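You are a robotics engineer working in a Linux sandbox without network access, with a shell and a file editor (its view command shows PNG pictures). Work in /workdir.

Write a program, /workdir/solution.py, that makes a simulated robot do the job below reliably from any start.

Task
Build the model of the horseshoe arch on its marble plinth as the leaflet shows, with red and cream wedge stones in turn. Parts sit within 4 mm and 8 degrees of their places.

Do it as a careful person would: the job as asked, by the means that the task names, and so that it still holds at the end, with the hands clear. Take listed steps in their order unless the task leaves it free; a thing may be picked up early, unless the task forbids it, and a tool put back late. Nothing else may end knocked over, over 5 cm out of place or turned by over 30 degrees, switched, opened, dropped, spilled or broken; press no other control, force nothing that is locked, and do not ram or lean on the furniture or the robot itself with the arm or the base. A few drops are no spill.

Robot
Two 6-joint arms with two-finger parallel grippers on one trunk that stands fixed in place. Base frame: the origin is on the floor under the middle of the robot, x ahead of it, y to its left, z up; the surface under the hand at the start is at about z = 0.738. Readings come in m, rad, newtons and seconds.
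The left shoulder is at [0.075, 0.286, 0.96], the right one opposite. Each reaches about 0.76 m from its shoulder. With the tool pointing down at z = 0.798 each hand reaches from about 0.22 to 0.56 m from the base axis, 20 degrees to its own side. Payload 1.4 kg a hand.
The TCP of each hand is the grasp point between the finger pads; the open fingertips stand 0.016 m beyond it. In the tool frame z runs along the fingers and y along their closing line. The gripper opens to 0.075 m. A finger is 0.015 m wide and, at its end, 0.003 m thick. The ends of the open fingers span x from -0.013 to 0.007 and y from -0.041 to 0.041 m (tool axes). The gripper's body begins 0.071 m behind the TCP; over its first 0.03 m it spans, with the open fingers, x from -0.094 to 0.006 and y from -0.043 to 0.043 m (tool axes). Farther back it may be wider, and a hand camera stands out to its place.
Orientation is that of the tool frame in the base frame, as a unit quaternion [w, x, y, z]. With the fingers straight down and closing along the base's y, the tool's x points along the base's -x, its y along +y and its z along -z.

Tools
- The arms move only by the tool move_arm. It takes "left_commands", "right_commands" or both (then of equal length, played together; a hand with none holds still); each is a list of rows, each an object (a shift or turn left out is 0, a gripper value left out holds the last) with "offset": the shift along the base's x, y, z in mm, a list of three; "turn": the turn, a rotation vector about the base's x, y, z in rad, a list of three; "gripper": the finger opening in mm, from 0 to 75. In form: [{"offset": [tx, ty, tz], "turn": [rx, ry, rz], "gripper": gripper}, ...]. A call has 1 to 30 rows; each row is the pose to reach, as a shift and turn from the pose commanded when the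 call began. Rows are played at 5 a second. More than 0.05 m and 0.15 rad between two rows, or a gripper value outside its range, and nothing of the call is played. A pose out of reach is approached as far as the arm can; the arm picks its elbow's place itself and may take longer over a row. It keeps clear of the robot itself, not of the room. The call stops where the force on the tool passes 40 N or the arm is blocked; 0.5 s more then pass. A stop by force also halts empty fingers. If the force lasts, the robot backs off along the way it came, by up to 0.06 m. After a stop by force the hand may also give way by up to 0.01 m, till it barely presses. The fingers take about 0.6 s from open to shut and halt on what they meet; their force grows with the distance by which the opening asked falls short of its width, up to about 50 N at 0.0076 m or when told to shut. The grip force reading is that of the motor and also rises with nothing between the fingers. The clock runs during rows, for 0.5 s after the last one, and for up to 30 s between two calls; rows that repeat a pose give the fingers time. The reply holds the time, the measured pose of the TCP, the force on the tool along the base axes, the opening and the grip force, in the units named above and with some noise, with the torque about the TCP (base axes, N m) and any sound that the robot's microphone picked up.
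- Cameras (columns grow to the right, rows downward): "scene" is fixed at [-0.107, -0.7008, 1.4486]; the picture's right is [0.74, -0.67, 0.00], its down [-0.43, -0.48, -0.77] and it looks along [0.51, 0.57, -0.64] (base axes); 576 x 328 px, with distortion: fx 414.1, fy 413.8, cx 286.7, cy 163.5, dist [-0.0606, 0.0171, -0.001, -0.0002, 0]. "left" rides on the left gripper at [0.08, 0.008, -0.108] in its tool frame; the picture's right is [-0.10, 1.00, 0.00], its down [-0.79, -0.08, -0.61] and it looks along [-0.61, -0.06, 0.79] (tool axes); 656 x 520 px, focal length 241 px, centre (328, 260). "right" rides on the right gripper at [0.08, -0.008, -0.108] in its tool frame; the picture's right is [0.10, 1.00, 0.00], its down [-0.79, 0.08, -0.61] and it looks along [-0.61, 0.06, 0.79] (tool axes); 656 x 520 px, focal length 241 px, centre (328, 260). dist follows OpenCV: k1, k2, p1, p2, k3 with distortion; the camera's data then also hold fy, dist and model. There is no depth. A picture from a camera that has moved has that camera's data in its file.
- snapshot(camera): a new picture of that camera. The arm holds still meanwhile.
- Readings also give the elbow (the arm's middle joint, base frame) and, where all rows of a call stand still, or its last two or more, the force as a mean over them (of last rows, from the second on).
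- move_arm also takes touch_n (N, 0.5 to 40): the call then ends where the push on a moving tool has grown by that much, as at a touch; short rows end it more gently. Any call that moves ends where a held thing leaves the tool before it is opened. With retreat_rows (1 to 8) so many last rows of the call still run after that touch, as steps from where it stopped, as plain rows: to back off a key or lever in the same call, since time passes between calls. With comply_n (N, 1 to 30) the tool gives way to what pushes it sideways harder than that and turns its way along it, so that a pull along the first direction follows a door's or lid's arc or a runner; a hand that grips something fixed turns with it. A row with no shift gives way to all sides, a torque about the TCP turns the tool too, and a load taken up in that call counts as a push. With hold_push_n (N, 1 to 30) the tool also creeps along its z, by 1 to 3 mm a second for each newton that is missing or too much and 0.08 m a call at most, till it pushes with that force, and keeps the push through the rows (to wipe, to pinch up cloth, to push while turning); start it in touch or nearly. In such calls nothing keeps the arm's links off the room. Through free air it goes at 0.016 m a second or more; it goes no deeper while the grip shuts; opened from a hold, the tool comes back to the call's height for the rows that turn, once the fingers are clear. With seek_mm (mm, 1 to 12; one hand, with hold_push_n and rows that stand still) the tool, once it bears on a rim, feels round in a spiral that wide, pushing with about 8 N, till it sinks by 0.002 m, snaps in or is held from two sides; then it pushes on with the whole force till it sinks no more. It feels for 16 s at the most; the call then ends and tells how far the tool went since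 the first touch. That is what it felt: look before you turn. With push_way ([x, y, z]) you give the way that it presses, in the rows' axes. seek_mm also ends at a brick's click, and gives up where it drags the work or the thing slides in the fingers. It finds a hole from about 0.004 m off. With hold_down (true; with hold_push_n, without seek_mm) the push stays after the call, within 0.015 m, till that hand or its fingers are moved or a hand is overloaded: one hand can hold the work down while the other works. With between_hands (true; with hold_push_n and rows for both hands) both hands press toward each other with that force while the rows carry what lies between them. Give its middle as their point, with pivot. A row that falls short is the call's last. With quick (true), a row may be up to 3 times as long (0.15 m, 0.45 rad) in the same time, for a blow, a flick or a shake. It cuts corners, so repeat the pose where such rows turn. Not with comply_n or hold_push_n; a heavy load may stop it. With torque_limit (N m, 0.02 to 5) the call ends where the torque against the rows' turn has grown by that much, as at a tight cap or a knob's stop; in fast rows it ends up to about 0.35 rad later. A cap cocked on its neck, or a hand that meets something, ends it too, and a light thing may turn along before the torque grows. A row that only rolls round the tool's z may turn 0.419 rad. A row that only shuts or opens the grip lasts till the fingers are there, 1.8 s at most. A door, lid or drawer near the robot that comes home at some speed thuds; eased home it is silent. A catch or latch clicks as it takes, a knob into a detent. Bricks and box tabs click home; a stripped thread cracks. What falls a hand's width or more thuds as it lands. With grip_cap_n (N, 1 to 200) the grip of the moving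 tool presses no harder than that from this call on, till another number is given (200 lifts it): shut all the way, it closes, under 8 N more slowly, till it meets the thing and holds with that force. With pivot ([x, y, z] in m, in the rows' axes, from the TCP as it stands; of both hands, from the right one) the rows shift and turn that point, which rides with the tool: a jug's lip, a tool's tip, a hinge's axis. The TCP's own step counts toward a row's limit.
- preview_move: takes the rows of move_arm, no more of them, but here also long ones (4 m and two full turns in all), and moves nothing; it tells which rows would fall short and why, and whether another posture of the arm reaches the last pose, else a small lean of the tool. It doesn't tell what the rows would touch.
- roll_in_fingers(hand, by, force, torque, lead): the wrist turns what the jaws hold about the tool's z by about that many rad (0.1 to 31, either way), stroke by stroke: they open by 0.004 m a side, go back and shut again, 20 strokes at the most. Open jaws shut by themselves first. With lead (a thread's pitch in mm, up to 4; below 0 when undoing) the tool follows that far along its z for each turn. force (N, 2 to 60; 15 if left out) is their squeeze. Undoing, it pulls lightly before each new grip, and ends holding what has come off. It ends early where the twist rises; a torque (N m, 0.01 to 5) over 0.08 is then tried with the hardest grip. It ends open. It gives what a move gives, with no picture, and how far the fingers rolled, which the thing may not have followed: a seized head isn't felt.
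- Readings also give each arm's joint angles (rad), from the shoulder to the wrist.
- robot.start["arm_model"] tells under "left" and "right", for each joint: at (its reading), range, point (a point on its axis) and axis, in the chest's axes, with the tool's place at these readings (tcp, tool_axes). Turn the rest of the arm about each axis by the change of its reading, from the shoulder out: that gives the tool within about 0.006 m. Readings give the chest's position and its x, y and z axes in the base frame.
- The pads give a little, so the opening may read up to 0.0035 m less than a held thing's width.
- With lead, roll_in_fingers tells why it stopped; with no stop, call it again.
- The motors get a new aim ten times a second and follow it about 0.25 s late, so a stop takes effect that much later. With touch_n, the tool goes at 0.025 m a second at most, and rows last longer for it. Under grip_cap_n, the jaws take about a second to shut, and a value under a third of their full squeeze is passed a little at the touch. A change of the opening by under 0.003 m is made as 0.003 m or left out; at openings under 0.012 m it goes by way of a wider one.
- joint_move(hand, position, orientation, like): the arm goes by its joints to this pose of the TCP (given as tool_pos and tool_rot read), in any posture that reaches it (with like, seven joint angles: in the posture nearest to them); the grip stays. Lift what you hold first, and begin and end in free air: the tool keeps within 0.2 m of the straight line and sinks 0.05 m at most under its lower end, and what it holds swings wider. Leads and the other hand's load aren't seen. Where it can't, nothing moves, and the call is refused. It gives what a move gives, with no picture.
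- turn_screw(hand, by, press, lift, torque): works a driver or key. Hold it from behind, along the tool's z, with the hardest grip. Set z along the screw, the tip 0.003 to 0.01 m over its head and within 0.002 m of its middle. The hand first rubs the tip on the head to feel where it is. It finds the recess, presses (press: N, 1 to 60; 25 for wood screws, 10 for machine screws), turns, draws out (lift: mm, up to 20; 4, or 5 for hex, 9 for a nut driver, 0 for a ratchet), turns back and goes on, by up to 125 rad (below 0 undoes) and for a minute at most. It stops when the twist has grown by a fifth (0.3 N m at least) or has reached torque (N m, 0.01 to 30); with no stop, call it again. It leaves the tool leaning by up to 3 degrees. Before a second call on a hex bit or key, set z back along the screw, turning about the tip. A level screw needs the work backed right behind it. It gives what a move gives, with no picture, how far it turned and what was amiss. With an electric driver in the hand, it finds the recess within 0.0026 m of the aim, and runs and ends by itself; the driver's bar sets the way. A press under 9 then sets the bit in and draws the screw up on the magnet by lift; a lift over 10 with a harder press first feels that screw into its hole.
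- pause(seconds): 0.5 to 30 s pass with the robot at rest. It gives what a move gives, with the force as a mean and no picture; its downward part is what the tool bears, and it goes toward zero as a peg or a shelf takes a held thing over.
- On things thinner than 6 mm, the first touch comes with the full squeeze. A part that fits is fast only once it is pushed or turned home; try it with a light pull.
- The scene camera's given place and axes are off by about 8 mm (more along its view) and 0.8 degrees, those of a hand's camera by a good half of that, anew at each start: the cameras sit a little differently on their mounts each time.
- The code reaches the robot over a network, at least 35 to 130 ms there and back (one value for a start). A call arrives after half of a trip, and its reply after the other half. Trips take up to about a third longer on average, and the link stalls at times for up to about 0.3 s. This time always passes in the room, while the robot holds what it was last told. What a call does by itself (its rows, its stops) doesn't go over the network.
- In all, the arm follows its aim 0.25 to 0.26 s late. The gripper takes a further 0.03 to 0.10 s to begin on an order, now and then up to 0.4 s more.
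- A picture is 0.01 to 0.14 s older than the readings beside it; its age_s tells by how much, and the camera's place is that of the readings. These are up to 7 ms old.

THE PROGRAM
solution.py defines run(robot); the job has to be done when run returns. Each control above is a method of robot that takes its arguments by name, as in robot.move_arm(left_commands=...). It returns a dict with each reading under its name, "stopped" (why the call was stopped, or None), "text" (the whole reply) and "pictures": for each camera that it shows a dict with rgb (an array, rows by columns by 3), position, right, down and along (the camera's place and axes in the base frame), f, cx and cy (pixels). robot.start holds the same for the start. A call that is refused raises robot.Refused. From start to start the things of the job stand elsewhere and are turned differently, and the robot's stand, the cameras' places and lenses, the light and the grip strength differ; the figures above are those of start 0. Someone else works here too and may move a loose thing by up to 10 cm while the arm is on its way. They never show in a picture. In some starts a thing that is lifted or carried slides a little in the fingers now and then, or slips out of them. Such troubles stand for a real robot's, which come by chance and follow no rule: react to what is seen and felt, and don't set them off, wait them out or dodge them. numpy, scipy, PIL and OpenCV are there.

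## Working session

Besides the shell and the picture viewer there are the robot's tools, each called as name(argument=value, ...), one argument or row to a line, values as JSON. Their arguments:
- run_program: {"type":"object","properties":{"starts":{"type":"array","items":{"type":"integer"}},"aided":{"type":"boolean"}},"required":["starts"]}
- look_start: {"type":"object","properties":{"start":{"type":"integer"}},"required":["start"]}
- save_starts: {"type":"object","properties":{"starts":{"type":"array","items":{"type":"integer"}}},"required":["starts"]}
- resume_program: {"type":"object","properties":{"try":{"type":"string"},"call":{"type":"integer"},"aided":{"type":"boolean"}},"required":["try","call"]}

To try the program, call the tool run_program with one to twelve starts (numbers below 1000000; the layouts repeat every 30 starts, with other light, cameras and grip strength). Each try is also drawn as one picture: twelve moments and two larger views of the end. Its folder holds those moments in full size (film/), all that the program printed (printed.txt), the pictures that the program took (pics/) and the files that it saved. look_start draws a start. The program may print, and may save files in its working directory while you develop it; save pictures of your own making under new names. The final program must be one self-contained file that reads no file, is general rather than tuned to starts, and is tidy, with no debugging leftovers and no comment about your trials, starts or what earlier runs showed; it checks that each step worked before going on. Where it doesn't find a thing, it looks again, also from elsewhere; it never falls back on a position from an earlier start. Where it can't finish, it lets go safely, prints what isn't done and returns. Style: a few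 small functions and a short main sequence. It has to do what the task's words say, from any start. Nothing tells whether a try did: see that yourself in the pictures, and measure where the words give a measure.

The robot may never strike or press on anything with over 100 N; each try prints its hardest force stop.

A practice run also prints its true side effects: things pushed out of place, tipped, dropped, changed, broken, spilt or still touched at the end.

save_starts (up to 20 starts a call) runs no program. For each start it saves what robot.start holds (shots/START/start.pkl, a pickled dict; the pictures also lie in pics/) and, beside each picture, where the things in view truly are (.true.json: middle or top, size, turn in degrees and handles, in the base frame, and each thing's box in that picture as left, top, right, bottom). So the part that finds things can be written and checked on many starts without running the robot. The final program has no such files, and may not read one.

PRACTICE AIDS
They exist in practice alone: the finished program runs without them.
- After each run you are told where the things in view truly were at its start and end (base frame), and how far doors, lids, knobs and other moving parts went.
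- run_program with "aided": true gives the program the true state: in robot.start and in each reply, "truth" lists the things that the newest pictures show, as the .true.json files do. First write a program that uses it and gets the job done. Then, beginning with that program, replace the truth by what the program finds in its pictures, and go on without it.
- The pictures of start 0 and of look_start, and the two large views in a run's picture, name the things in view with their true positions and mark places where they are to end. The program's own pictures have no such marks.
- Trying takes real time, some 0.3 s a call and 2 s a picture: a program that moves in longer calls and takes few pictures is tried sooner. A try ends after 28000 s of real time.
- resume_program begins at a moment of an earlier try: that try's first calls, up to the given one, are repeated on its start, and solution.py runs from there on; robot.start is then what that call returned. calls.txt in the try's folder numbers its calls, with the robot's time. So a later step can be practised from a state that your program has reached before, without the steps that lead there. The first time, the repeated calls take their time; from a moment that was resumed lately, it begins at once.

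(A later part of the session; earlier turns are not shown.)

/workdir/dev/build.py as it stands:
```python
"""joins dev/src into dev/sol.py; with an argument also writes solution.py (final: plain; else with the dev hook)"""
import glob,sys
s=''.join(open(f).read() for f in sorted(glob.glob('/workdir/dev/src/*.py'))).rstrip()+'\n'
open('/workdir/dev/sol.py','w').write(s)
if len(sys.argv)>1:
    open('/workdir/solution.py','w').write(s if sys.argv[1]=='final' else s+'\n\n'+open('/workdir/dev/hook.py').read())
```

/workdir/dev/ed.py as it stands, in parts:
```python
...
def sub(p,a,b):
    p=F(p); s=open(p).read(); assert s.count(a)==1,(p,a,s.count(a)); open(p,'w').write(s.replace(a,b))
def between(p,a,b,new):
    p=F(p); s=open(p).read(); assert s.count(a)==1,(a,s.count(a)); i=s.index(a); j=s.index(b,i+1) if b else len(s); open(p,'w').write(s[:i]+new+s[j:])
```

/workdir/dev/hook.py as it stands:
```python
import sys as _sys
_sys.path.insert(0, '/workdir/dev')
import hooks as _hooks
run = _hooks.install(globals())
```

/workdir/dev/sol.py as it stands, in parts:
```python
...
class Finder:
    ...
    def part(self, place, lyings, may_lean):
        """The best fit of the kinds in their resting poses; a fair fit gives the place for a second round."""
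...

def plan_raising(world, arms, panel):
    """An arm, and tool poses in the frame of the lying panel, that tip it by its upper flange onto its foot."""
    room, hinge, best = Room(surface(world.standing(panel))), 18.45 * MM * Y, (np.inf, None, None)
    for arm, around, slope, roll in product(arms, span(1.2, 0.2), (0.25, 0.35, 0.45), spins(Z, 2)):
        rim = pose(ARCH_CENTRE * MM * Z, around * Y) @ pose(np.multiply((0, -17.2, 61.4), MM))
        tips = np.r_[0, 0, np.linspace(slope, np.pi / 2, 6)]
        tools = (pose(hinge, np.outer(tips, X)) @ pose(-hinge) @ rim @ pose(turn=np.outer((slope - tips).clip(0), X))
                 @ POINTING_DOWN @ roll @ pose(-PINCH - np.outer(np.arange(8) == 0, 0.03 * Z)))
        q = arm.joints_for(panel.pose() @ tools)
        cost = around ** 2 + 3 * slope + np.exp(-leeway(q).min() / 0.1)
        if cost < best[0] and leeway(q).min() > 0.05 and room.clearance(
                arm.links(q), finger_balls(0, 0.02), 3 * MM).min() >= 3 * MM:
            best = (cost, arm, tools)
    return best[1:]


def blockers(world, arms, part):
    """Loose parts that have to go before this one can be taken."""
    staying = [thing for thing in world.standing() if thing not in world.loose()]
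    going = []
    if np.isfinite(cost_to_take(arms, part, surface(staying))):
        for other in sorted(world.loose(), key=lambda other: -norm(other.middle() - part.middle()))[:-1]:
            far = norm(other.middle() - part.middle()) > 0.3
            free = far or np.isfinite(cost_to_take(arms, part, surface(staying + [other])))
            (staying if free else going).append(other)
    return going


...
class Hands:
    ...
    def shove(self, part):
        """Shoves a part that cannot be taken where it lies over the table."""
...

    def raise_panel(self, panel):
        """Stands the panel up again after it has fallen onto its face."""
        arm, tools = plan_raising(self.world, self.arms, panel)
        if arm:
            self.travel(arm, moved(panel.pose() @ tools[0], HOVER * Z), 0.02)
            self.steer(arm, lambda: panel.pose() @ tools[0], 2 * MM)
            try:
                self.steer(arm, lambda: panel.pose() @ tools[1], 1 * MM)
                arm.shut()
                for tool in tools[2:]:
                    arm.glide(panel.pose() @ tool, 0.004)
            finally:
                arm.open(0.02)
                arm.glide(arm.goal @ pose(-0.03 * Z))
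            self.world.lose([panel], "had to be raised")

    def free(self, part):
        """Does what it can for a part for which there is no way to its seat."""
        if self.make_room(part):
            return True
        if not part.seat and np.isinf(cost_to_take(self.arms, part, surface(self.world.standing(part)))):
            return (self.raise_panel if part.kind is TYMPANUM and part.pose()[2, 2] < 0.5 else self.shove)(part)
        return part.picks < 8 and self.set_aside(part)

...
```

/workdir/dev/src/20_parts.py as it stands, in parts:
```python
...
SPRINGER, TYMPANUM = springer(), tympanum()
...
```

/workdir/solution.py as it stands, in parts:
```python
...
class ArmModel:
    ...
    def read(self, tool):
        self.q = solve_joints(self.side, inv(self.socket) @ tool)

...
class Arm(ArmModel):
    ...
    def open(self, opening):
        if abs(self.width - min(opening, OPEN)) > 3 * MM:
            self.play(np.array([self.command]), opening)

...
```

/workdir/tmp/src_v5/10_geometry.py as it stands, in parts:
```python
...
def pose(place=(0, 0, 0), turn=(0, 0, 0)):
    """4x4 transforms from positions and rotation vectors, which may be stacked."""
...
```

```bash
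cd /workdir/dev; export OMP_NUM_THREADS=1; cp -r src ../tmp/src_v6; python - <<'E'
from ed import *
between(50,'def plan_raising(','def blockers(','')
between(60,'    def raise_panel(','    def free(','')
sub(60,"return (self.raise_panel if part.kind is TYMPANUM and part.pose()[2, 2] < 0.5 else self.shove)(part)","return self.shove(part)")
E
grep -n "def blockers\|def free" src/*.py; cat src/10_geometry.py src/20_parts.py
```

```text
src/50_planning.py:196:def free_spots(world, space):
src/50_planning.py:298:def blockers(world, arms, part):
src/50_planning.py:310:def free_grasps(steps):
src/60_acting.py:416:    def free(self, part):
"""Builds the model of the horseshoe arch on its plinth.

The hand cameras match edge models of the parts to the pictures.  One Kalman filter holds
the poses of all things together with the errors of the arms.  Each part is then carried to
its seat, if need be by way of a free spot on the table, and every step is checked by sight.
Lengths are in metres, except in the tables of shapes, which are in millimetres.
"""
from contextlib import suppress
from copy import copy
from itertools import product

import cv2
import numpy as np
from numpy.linalg import inv, norm
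from scipy.spatial import ConvexHull, cKDTree
from scipy.spatial.transform import Rotation

MM = 0.001
TABLE = 0.738  # The world frame is tied to the table top; the arms' height above it is estimated.
X, Y, Z = np.eye(3)
RANDOM = np.random.default_rng(0)


class Setback(Exception):
    """A step did not work; the scene has to be looked at and planned anew."""


# ---------------------------------------------------------------- geometry

def pose(place=(0, 0, 0), turn=(0, 0, 0)):
    """4x4 transforms from positions and rotation vectors, which may be stacked."""
    place, turn = np.broadcast_arrays(np.asarray(place, float), np.asarray(turn, float))
    T = np.zeros(place.shape[:-1] + (4, 4))
    matrices = Rotation.from_rotvec(turn.reshape(-1, 3).copy()).as_matrix()
    T[..., :3, :3], T[..., :3, 3], T[..., 3, 3] = matrices.reshape(place.shape + (3,)), place, 1
    return T


def spins(axis, count, span=2 * np.pi):
    return pose(turn=np.outer(np.arange(count) * span / count, axis))


def apply(T, points):
    return np.asarray(points) @ np.swapaxes(T[..., :3, :3], -1, -2) + (
        T[:3, 3] if T.ndim == 2 else T[..., None, :3, 3])


def moved(T, shift, turn=(0, 0, 0)):
    """T shifted, and turned about its own origin, along the axes of its parent."""
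    result = pose(turn=turn) @ T + pose(shift) - np.eye(4)
    result[..., :3, 3] = T[..., :3, 3] + shift
    return result


def step_to(A, B):
    """The shift and turn that take pose A to pose B."""
    turn = Rotation.from_matrix(B[..., :3, :3] @ np.swapaxes(A[..., :3, :3], -1, -2))
    return B[..., :3, 3] - A[..., :3, 3], turn.as_rotvec()


def unit(v):
    return v / np.maximum(norm(v, axis=-1, keepdims=True), 1e-12)


def turn_onto(a, b):
    """The shortest turn that takes direction a to direction b."""
    axis = np.cross(a, b)
    return unit(axis if norm(axis) > 1e-9 else Y) * np.arctan2(norm(axis), np.dot(a, b))


def grid(*axes):
    return np.stack(np.meshgrid(*axes, indexing="ij"), -1).reshape(-1, len(axes)).astype(float)


def span(reach, step):
    return np.arange(-round(reach / step), round(reach / step) + 1) * step


# ---------------------------------------------------------------- shapes

def lathe(profile, x=0, sides=36):
    """The rings of a round body with the given (radius, height) profile."""
    a = np.arange(sides) * 2 * np.pi / sides
    return np.array([np.c_[x + r * np.cos(a), r * np.sin(a), 0 * a + z] for r, z in profile]) * MM


def prism(profile, front, back):
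    """The two rings of a prism with the given (x, z) profile."""
    x, z = np.array(profile, float).T
    return np.array([np.c_[x, 0 * x + y, z] for y in (front, back)]) * MM


def box(x, y, z):
    return prism([(x[0], z[0]), (x[1], z[0]), (x[1], z[1]), (x[0], z[1])], *y)


def body_edges(rings):
    """Each edge of a body as its two ends and the normals of the faces that meet there."""
    ahead, axis = np.roll(rings, -1, 1), unit(rings[-1].mean(0) - rings[0].mean(0))
    sense = np.sign(np.cross(rings[0], ahead[0]).sum(0) @ axis)
    walls = sense * unit(np.cross(ahead[:-1] - rings[:-1], rings[1:] - rings[:-1]))
    cap = np.broadcast_to(axis, walls[:1].shape)
    faces = np.concatenate([-cap, walls, cap])
    around = np.stack([rings, ahead, faces[:-1], faces[1:]], 2)
    along = np.stack([rings[:-1], rings[1:], walls, np.roll(walls, 1, 1)], 2)
    return np.concatenate([around, along]).reshape(-1, 4, 3)


def line_on(points, normal):
    """The edges of a line that is drawn on a face."""
    normals = np.broadcast_to(normal, points[1:].shape)
    return np.stack([points[:-1], points[1:], normals, normals], 1)


def skin(corners, spacing):
    """Points spread over the convex hull of the corners."""
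    triangles = corners[ConvexHull(corners).simplices]
    areas = norm(np.cross(*np.swapaxes(triangles[:, 1:] - triangles[:, :1], 0, 1)), axis=1)
    picks = RANDOM.choice(len(areas), int(areas.sum() / spacing ** 2), p=areas / areas.sum())
    return np.einsum("ij,ijk->ik", RANDOM.dirichlet([1, 1, 1], len(picks)), triangles[picks])


class Shape:
    """Points on the edges of a thing, and the convex pieces that it fills."""

    def __init__(self, bodies, lines=(), pieces=None, spacing=3 * MM):
        edges = np.concatenate([body_edges(body) for body in bodies] + list(lines))
        counts = np.ceil(norm(edges[:, 1] - edges[:, 0], axis=1) / spacing).astype(int)
        share = np.concatenate([(np.arange(n) + 0.5) / n for n in counts])[:, None]
        edges = np.repeat(edges, counts, 0)
        self.points = edges[:, 0] * (1 - share) + edges[:, 1] * share
        self.tangents, self.normals = unit(edges[:, 1] - edges[:, 0]), edges[:, 2:]
        fold = (edges[:, 2] * edges[:, 3]).sum(1)
        self.sharp = (fold < 0.9) | (fold > 0.99999)
        self.pieces = [piece.reshape(-1, 3) for piece in pieces or bodies]
        self.planes = [np.unique(ConvexHull(p).equations.round(6), axis=0) for p in self.pieces]
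        self.corners = np.concatenate(self.pieces)
        self.skin = np.concatenate([self.points] + [skin(p, spacing) for p in self.pieces])
        self.middle = (self.points.min(0) + self.points.max(0)) / 2
        self.radius = norm(self.corners - self.middle, axis=1).max()

    def hides(self, eye, points, margin):
        """Which of the points this shape, grown by the margin, hides from the eye."""
        rays = points - eye
        nearest = np.clip(rays @ (self.middle - eye) / (rays * rays).sum(1), 0, 1)
        close = norm(eye + rays * nearest[:, None] - self.middle, axis=1) < self.radius + margin
        hidden = np.zeros(len(points), bool)
        for planes in self.planes if close.any() else ():
            slope = rays[close] @ planes[:, :3].T + 1e-12
            cut = (margin - planes[:, :3] @ eye - planes[:, 3]) / slope
            enters = np.where(slope < 0, cut, 0).max(1).clip(min=0)
            hidden[close] |= enters < np.where(slope > 0, cut, 1).min(1).clip(max=1)
        return hidden

    def edges_seen(self, eye):
        """Indices of the edge points that show from the eye."""
        facing = np.einsum("ijk,ik->ij", self.normals, unit(eye - self.points))
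        seen = np.flatnonzero((facing.prod(1) < 0) | self.sharp & (facing.min(1) > 0.12))
        return seen[~self.hides(eye, self.points[seen], -0.4 * MM)]


# ---------------------------------------------------------------- the kit

ROD_X, ROD_TOP, PLINTH_TOP = 72, 160, 22
ARCH_CENTRE, STONE_RADIUS = 27.5, 74.1  # above the tympanum's foot; of a wedge's middle
PINCH = np.array([-0.5, 0, 11]) * MM  # the point of the tool frame that is put on a part's grip
POINTING_DOWN = pose(turn=np.pi * Y)


class Kind:
    """A kind of thing: its shape and colour, how it can lie and how it can be held.

    weight: in newtons
    likes:  turns that leave it looking the same
    downs:  its directions that can point down on the table, the usual one first
    steady: in how many of these it can be set down
    grips:  (point between the pads, closing direction, width, cost); those that cost
            2 or more only serve to bring it to a better place on the table
    """

    def __init__(self, name, shape, colour="pale", likes=spins(Z, 1), downs=(-Z,), steady=1, grips=(), weight=0):
        self.name, self.shape, self.colour, self.likes, self.weight = name, shape, colour, likes, weight
        self.round, self.steady = len(likes) > 2, steady
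        self.clearness = {"teal": 0.75, "black": 0.9}.get(colour, 1)  # dark things show fewer edges
        self.rests = [self.resting(unit(np.array(down, float))) for down in downs]
        grasps = [(pose(np.multiply(point, MM), turn_onto(Y, closing)) @ lean @ POINTING_DOWN
                   @ flip @ pose(-PINCH), width * MM, cost)
                  for point, closing, width, cost in grips
                  for lean, flip in product(spins(Y, 60), spins(Z, 1 if len(likes) > 1 else 2))]
        self.grasps, self.widths, self.costs = (np.array([g[i] for g in grasps]) for i in range(3))
        self.margins = np.ones(len(grasps))

    def offset(self, A, B):
        """The distance and the angle between two poses of it, as far as they can be told apart."""
        angle = (norm(turn_onto(A[:3, 2], B[:3, 2])) if self.round
                 else norm(step_to(A @ self.likes, B)[1], axis=1).min())
        return norm(apply(A, self.shape.middle) - apply(B, self.shape.middle)), angle

    def near(self, A, B, distance, angle):
        return np.all(np.less(self.offset(A, B), (distance, angle)))

    def held_by(self, grasp, width):
        """This kind with one more grasp: the one by which a hand holds it now, which needs less margin."""
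        closing = np.abs(self.grasps[self.costs < 2, :3, 1] @ grasp[:3, 1]).max()
        kind = copy(self)
        kind.grasps, kind.widths = np.r_[self.grasps, [grasp]], np.r_[self.widths, width]
        kind.costs = np.r_[self.costs, 1.5 if self.round or closing > 0.985 else 3]
        kind.margins = np.r_[self.margins, 0.5]
        return kind

    def lies_flat(self, T):
        return any(((T @ self.likes)[:, 2, :3] @ rest[2, :3]).max() > 0.9999 for rest in self.rests)

    def resting(self, down):
        """The pose in which it lies on the table over the origin with that direction down."""
        T = pose(turn=turn_onto(down, -Z))
        x, y, _ = apply(T, self.shape.middle)
        return moved(T, [-x, -y, TABLE - apply(T, self.shape.corners)[:, 2].min()])


def bore(height):
    rims = lathe([(3.3, 0), (3.3, height)], sides=16)
    return [line_on(np.r_[rim, rim[:1]], normal) for rim, normal in zip(rims, (-Z, Z))]


def turned_part(name, profile, width, heights, downs, steady, weight):
    grips = [((0, 0, z), Y, width, 0.1 * i) for i, z in enumerate(heights)]
    grips += [((share * width, 0, z), Y, width, cost)
              for share, z, cost in ((-0.13, heights[-1], 1), (-0.26, heights[-1], 2), (0.26, 4, 3))]
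    shape = Shape([lathe(profile)], bore(profile[-1][1]))
    return Kind(name, shape, likes=spins(Z, 24), downs=downs, steady=steady, grips=grips, weight=weight)


def springer():
    side = np.array([(23, 0), (23, 36), (-16.4, 36), (-16.9, 29), (-18.3, 22), (-20.7, 15),
                     (-24, 8), (-32, 8), (-32, 0)])
    pieces = [prism(side[i], -15, 15) for i in ([0, 1, 2, 4], [0, 4, 6], [0, 6, 7, 8])]
    grips = [((1, 0, 20), Y, 30, 0), ((2, 0, 28), Y, 30, 0.3), ((3, 0, 31), X, 40.5, 1.5),
             ((-12, 0, 28), Y, 30, 2), ((18, 0, 28), Y, 30, 2)]
    return Kind("springer block", Shape([prism(side, -15, 15)], bore(36), pieces),
                downs=(-Z, X, Z, Y, -Y, (-28, 0, 15.6)), steady=5, grips=grips, weight=1.05)


def tympanum():
    def disc(radius):
        low = np.arcsin(ARCH_CENTRE / radius)
        a = np.linspace(-low, np.pi + low, 40)
        return np.c_[radius * np.cos(a), ARCH_CENTRE + radius * np.sin(a)]

    bodies = [prism(disc(61.4), -18.45, -15.9), prism(disc(55), -15.9, 15.9),
              prism(disc(61.4), 15.9, 18.45)]
    borders = [line_on(ring, face) for ring, face in zip(prism(disc(56.7), -18.45, 18.45), (-Y, Y))]
    grips = [((0, 0, 58), Y, 36.9, 0), ((0, 0, 70), Y, 36.9, 0.4), ((-20, 0, 68), Y, 36.9, 2)]
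    return Kind("tympanum panel", Shape(bodies, borders), "teal", spins(Z, 2), (-Z, Y), grips=grips, weight=1.87)


def wedge(name, colour):
    side = [(-9.4, -19.45), (9.4, -19.45), (16.3, 19.45), (-16.3, 19.45)]
    grips = [((0, 0, 4), Y, 30, 0), ((0, 0, 9), Y, 30, 0.2), ((0, 0, 13), Y, 30, 0.8), ((0, 0, 13), X, 32, 3)]
    for s in (1, -1):
        grips += [((5 * s, 0, 11), Y, 30, 0.5), ((3.5 * s, 0, 14), Y, 30, 0.9), ((8 * s, 0, 14), Y, 30, 1),
                  ((3 * s, 6, 0), Z, 38.9, 2), ((3 * s, 6, 0), -Z, 38.9, 2)]
    return Kind(name, Shape([prism(side, -15, 15)]), colour, spins(Z, 2),
                ((38.9, 0, -6.9), -Z, Y, Z), steady=4, grips=grips, weight=0.68)


FOOT = turned_part("column foot", [(19.6, 0), (19.6, 7.6), (14.5, 16)], 38.5, (7.5, 8.7, 9.8), (-Z, Z, X), 3, 0.46)
SHAFT = turned_part("column shaft", [(11.8, 0), (11.8, 70)], 24, (53, 60), (-Z, X), 2, 0.8)
CAPITAL = turned_part("column capital", [(13.8, 0), (20.75, 12.7), (20.75, 24)], 41, (15, 18),
                      (-Z, Z, X, (12.7, 0, -6.95)), 3, 0.65)
SPRINGER, TYMPANUM = springer(), tympanum()
RED, CREAM = wedge("red wedge stone", "red"), wedge("cream wedge stone", "pale")
STONES = (RED, CREAM)
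STOCK = {TYMPANUM: 1, FOOT: 2, SHAFT: 2, CAPITAL: 2, SPRINGER: 2, RED: 5, CREAM: 4}
PLINTH = Kind("marble plinth", colour="black", likes=spins(Z, 2), shape=Shape(
    [box((-129.7, 129.7), (-49.3, 49.3), (0, 21))]  # the bevel makes it look lower than it is
    + [lathe([(3, 21), (3, ROD_TOP - 4), (1, ROD_TOP)], x, 16) for x in (ROD_X, -ROD_X)]))
ROD = Kind("rod", PLINTH.shape, likes=spins(Z, 24),
           grips=[((0, 0, z), Y, 16, z / 40) for z in (35, 45, 55, 65, 75, 88)])
OUTER_FACE = Kind("outer face of a stone", RED.shape, likes=spins(Z, 2), grips=[((0, 0, 26), Y, 0, 0)])
BESIDE = Kind("floor beside a part", RED.shape, likes=spins(Z, 24), grips=[((0, 0, 11), Y, 0, 0)])
LEAFLET = Kind("leaflet", Shape(
    [], [line_on(np.array([(-97, -210.4, 5), (-97, 210.4, 5), (53.7, 210.4, 265.6),
                           (53.7, -210.4, 265.6), (-97, -210.4, 5)]) * MM, (-0.75 ** 0.5, 0, 0.5))],
    [prism([(-97, 0), (-97, 5), (53.7, 265.6), (97, 0)], -210.4, 210.4)], spacing=8 * MM))


class Seat:
    """A part's place in the plinth's frame, and the ways to bring it there.

    ways:   the part's shifts from the seat on arrival, while aiming and at release, and a cost
    doubts: how far it may shift and turn along its own axes once it is let go, and if it is knocked
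    slack:  how far short of the release it may stop and still end up in its place
    low:    whether it is a stone's seat that can be reached by a level push
    """

    def __init__(self, kind, place, turn, ways, doubts, slack, low=False):
        self.kind, self.local = kind, pose(np.multiply(place, MM), turn)
        self.ways = [(np.array(shifts) * MM, cost) for shifts, cost in ways]
        self.doubts, self.slack, self.low = np.array(doubts), slack * MM, low

    def rests_on(self, other):
        (x, _, z), (other_x, _, other_z) = self.local[:3, 3], other.local[:3, 3]
        return z > other_z and x * other_x >= 0


def rod_seat(kind, side, z):
    above = (ROD_TOP + 5 - z) * Z
    gaps = (2, 20, 35, 48, 60) if kind is FOOT else (1,)  # the rod may bar the palm
    ways = [([above + 12 * Z, above, gap * Z], 0.03 * gap) for gap in gaps]
    doubts = np.multiply([(0.2, 0.2, 0.3, 3, 3, 20), (0.3, 0.3, 2, 5, 5, 200), (0.3, 0.3, 8, 5, 5, 700)],
                         (1, 1, 1, 1, 1, not kind.round))
    return Seat(kind, (side * ROD_X, 0, z), (side < 0) * np.pi * Z, ways, doubts, 4 if kind.round else 2.5)


def stone_seat(kind, lean, centre):
    out = np.array([np.sin(lean), 0, np.cos(lean)])
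    up = np.sign(lean) * np.cross(out, Y)
    steep, level = abs(lean) < 0.5, abs(lean) > 1.2
    gap, slack = (3, 2) if steep else (-1, 2.3) if level else (0.3, 1.3)  # a steep stone slides home by itself
    last = [11 * out + 3 * up, gap * out + 0.8 * up]
    ways = [([14 * out + rise * Z, *last], cost) for rise, cost in ((30 if steep else 16, 0), (8, 1))]
    doubts = [(0.7, 0.5, 1.5, 25, 8, 5), (2, 1, 6, 150, 20, 10), (2, 7, 8, 350, 20, 20)]
    return Seat(kind, centre * Z + STONE_RADIUS * out, lean * Y, ways, doubts, slack, abs(lean) > 0.9)


def building_steps():
    """The seats in the leaflet's order; those of one step may be filled in any order."""
    steps, z = [], PLINTH_TOP
    for kind, height in ((FOOT, 16), (SHAFT, 70), (CAPITAL, 24), (SPRINGER, 8)):
        steps.append([rod_seat(kind, side, z) for side in (1, -1)])
        z += height
    doubts = [(0.6, 0.6, 0.4, 4, 4, 12), (1.5, 2.5, 1.5, 12, 12, 35)]
    steps.append([Seat(TYMPANUM, z * Z, 0 * Z, [([44 * Z, 33 * Z, 0 * Z], 0)], doubts, 2.5)])
    for i, kind in enumerate((RED, CREAM, RED, CREAM, RED)):
        steps.append([stone_seat(kind, np.radians(lean), z + ARCH_CENTRE)
                      for lean in sorted({80 - 20 * i, 20 * i - 80}, reverse=True)])
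    return steps


# ---------------------------------------------------------------- the robot's build

SIDES = {"left": 1, "right": -1}
LOWEST = np.array([-2.583, -1.535, 0.35, -1.535, 0.035, -2.059])
HIGHEST = np.array([3.019, 2.059, 3.054, 1.535, 3.106, 2.059])
SHOULDER, UPPER_ARM, FOREARM, CROOK, WRIST = 0.02, 0.264, 0.25224, 0.24018, 0.074
TCP = np.array([0.044, 0, 0.1663])
WEIGHTS = [(1, (0, 0, 0.13), 13.7), (2, (-0.05, 0, 0.12), 9.3), (3, (-0.03, 0, 0.06), 4.4),
           (4, (0, 0, 0.035), 3.9), (5, (0, 0, 0.08), 5.9)]  # link, where its weight acts, and N
GIVE = np.array([0, 0.55, 0.55, 6, 6, 0]) * 1e-3  # rad per N m that the motors do not see
STIFFNESS = np.array([80, 80, 80, 10, 10, 10])  # N m per rad that a motor trails its command
OPEN = 75 * MM
FINGER_SIDE = np.array([(5.5, 16, 3.5), (-6, 16, 3.5), (-18, 3, 4), (-35, -15, 6), (-51, -28, 8),
                        (-95, -51, 10), (-95, -70, 20), (5.5, -70, 26), (5.5, -46, 25)])  # x, z, thick
FINGERS = {s: Shape([prism(FINGER_SIDE[:, :2], 0, s * FINGER_SIDE[:, 2])], spacing=0.02)
           for s in (1, -1)}
PALM = Shape([box((-94, 12), (-65, 65), (-200, -66))], spacing=0.02)
FINGER_OUTLINE = np.array([(4, 59.8, -42.1), (4, 46.1, -9.4), (5, 40.6, 16.5), (5, 37.8, 15.6),
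                           (-6, 37.9, 16.5), (-18, 38, 3.7), (-48, 40.4, -26.5)]) * MM
OPEN_HAND = Kind("open hand", Shape(
    [], [line_on(FINGER_OUTLINE * (1, s, 1), X) for s in (1, -1)], PALM.pieces[:1], 2 * MM))


def link_poses(side, q):
    """The poses of the six links and of the tool, seen from the arm's base."""
    places = [(0, 0, 0), SHOULDER * X, UPPER_ARM * Z, (-0.06, 0, 0.245), WRIST * Z, (0, 0, 0), TCP]
    angles = (q - np.pi / 2 * np.eye(6)[4]) @ np.eye(6, 7)
    links = pose(places, joint_axes(side) * angles[..., None])
    for i in range(1, 7):
        links[..., i, :, :] = links[..., i - 1, :, :] @ links[..., i, :, :]
    return links


def joint_axes(side):
    return np.array([-side * Z, Y, Y, Y, -side * X, -side * Z, 0 * Z])


def solve_joints(side, T):
    """Joint angles for tool poses seen from the arm's base; out of reach the elbow is all but straight."""
    x, z = T[..., :3, 0], T[..., :3, 2]
    wrist = T[..., :3, 3] - T[..., :3, :3] @ TCP
    heading = np.arctan2(wrist[..., 1], wrist[..., 0])
    c, s = np.cos(heading), np.sin(heading)
    pitch = np.arctan2(z[..., 0] * c + z[..., 1] * s, z[..., 2]) % (2 * np.pi)
    swing = np.arcsin(np.clip(z[..., 1] * c - z[..., 0] * s, -1, 1))
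    out = np.hypot(wrist[..., 0], wrist[..., 1]) - SHOULDER - WRIST * np.sin(pitch)
    up = wrist[..., 2] - WRIST * np.cos(pitch)
    cosine = (out ** 2 + up ** 2 - UPPER_ARM ** 2 - FOREARM ** 2) / (2 * UPPER_ARM * FOREARM)
    elbow = np.arccos(np.clip(cosine, -1, np.cos(0.06)))
    lift = np.arctan2(out, up) - np.arctan2(FOREARM * np.sin(elbow), UPPER_ARM + FOREARM * np.cos(elbow))
    unrolled = np.stack([np.cos(pitch) * c, np.cos(pitch) * s, -np.sin(pitch)], -1)
    roll = np.arctan2((np.cross(unrolled, x) * z).sum(-1), (unrolled * x).sum(-1))
    return np.stack([-side * heading, lift, elbow + CROOK, pitch - lift - elbow - CROOK,
                     np.pi / 2 + side * swing, -side * roll], -1)


def stretch(q):
    """From 0 to 1, how near the arm is to being straight, where its readings err in other ways."""
    return np.clip((0.8 - q[..., 2]) / 0.35, 0, 1)


def joint_torques(side, q, weights):
    links = link_poses(side, q)
    axes = np.einsum("ijk,ik->ij", links[:6, :3, :3], joint_axes(side)[:6])
    return sum((np.cross(apply(links[i], centre) - links[:6, :3, 3], -weight * Z) * axes).sum(1) * (np.arange(6) <= i)
               for i, centre, weight in weights)


def sag(side, q):
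    """How far the arm's weight bends each joint beyond its reading."""
    torque = joint_torques(side, q, WEIGHTS)
    return torque * GIVE + 0.002 * np.tanh(torque / 0.05)
```

```bash
cd /workdir/dev; export OMP_NUM_THREADS=1; python build.py final; wc -l ../solution.py; tail -12 ../solution.py; python - <<'E'
import ast,re,collections
s=open('/workdir/solution.py').read()
t=ast.parse(s)
words=collections.Counter(re.findall(r'[A-Za-z_]\w*',s))
for n in ast.walk(t):
    if isinstance(n,(ast.FunctionDef,ast.ClassDef)) and words[n.name]<2: print('unused',n.name)
    if isinstance(n,ast.Name) and isinstance(n.ctx,ast.Store) and words[n.id]<2: print('unused',n.id)
    if isinstance(n,ast.Attribute) and isinstance(n.ctx,ast.Store) and words[n.attr]<2: print('unused attr',n.attr)
print(max(map(len,s.split('\n'))))
E
grep -n "open(\|import \|log(" ../solution.py | head -20
```

```text
2126 ../solution.py
            print("Setback:", setback)
            setbacks.append(str(setback))
            if setbacks.count(str(setback)) > patience or len(setbacks) > 5 * patience:
                return


def run(robot):
    builder = Builder(robot)
    persist(builder.advance, 8)
    persist(builder.let_go, 2)
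    left = [seat.kind.name for seat in builder.seats if not builder.sits(seat)]
    print("Not in place: " + ", ".join(left) if left else "The arch is built.")
unused run
126
8:from contextlib import suppress
9:from copy import copy
10:from itertools import product
12:import cv2
13:import numpy as np
14:from numpy.linalg import inv, norm
15:from scipy.spatial import ConvexHull, cKDTree
16:from scipy.spatial.transform import Rotation
607:        self.redness = cv2.GaussianBlur(np.log((rgb[..., 0] + 10) / (rgb[..., 1] + 10)), (0, 0), 0.8)
1536:                self.open(part.kind.widths[0] + GAPE)
1603:    def open(self, opening):
1753:                arm.open(opening)
1945:            arm.open(width + GAPE)
1969:            arm.open(OPEN)
```

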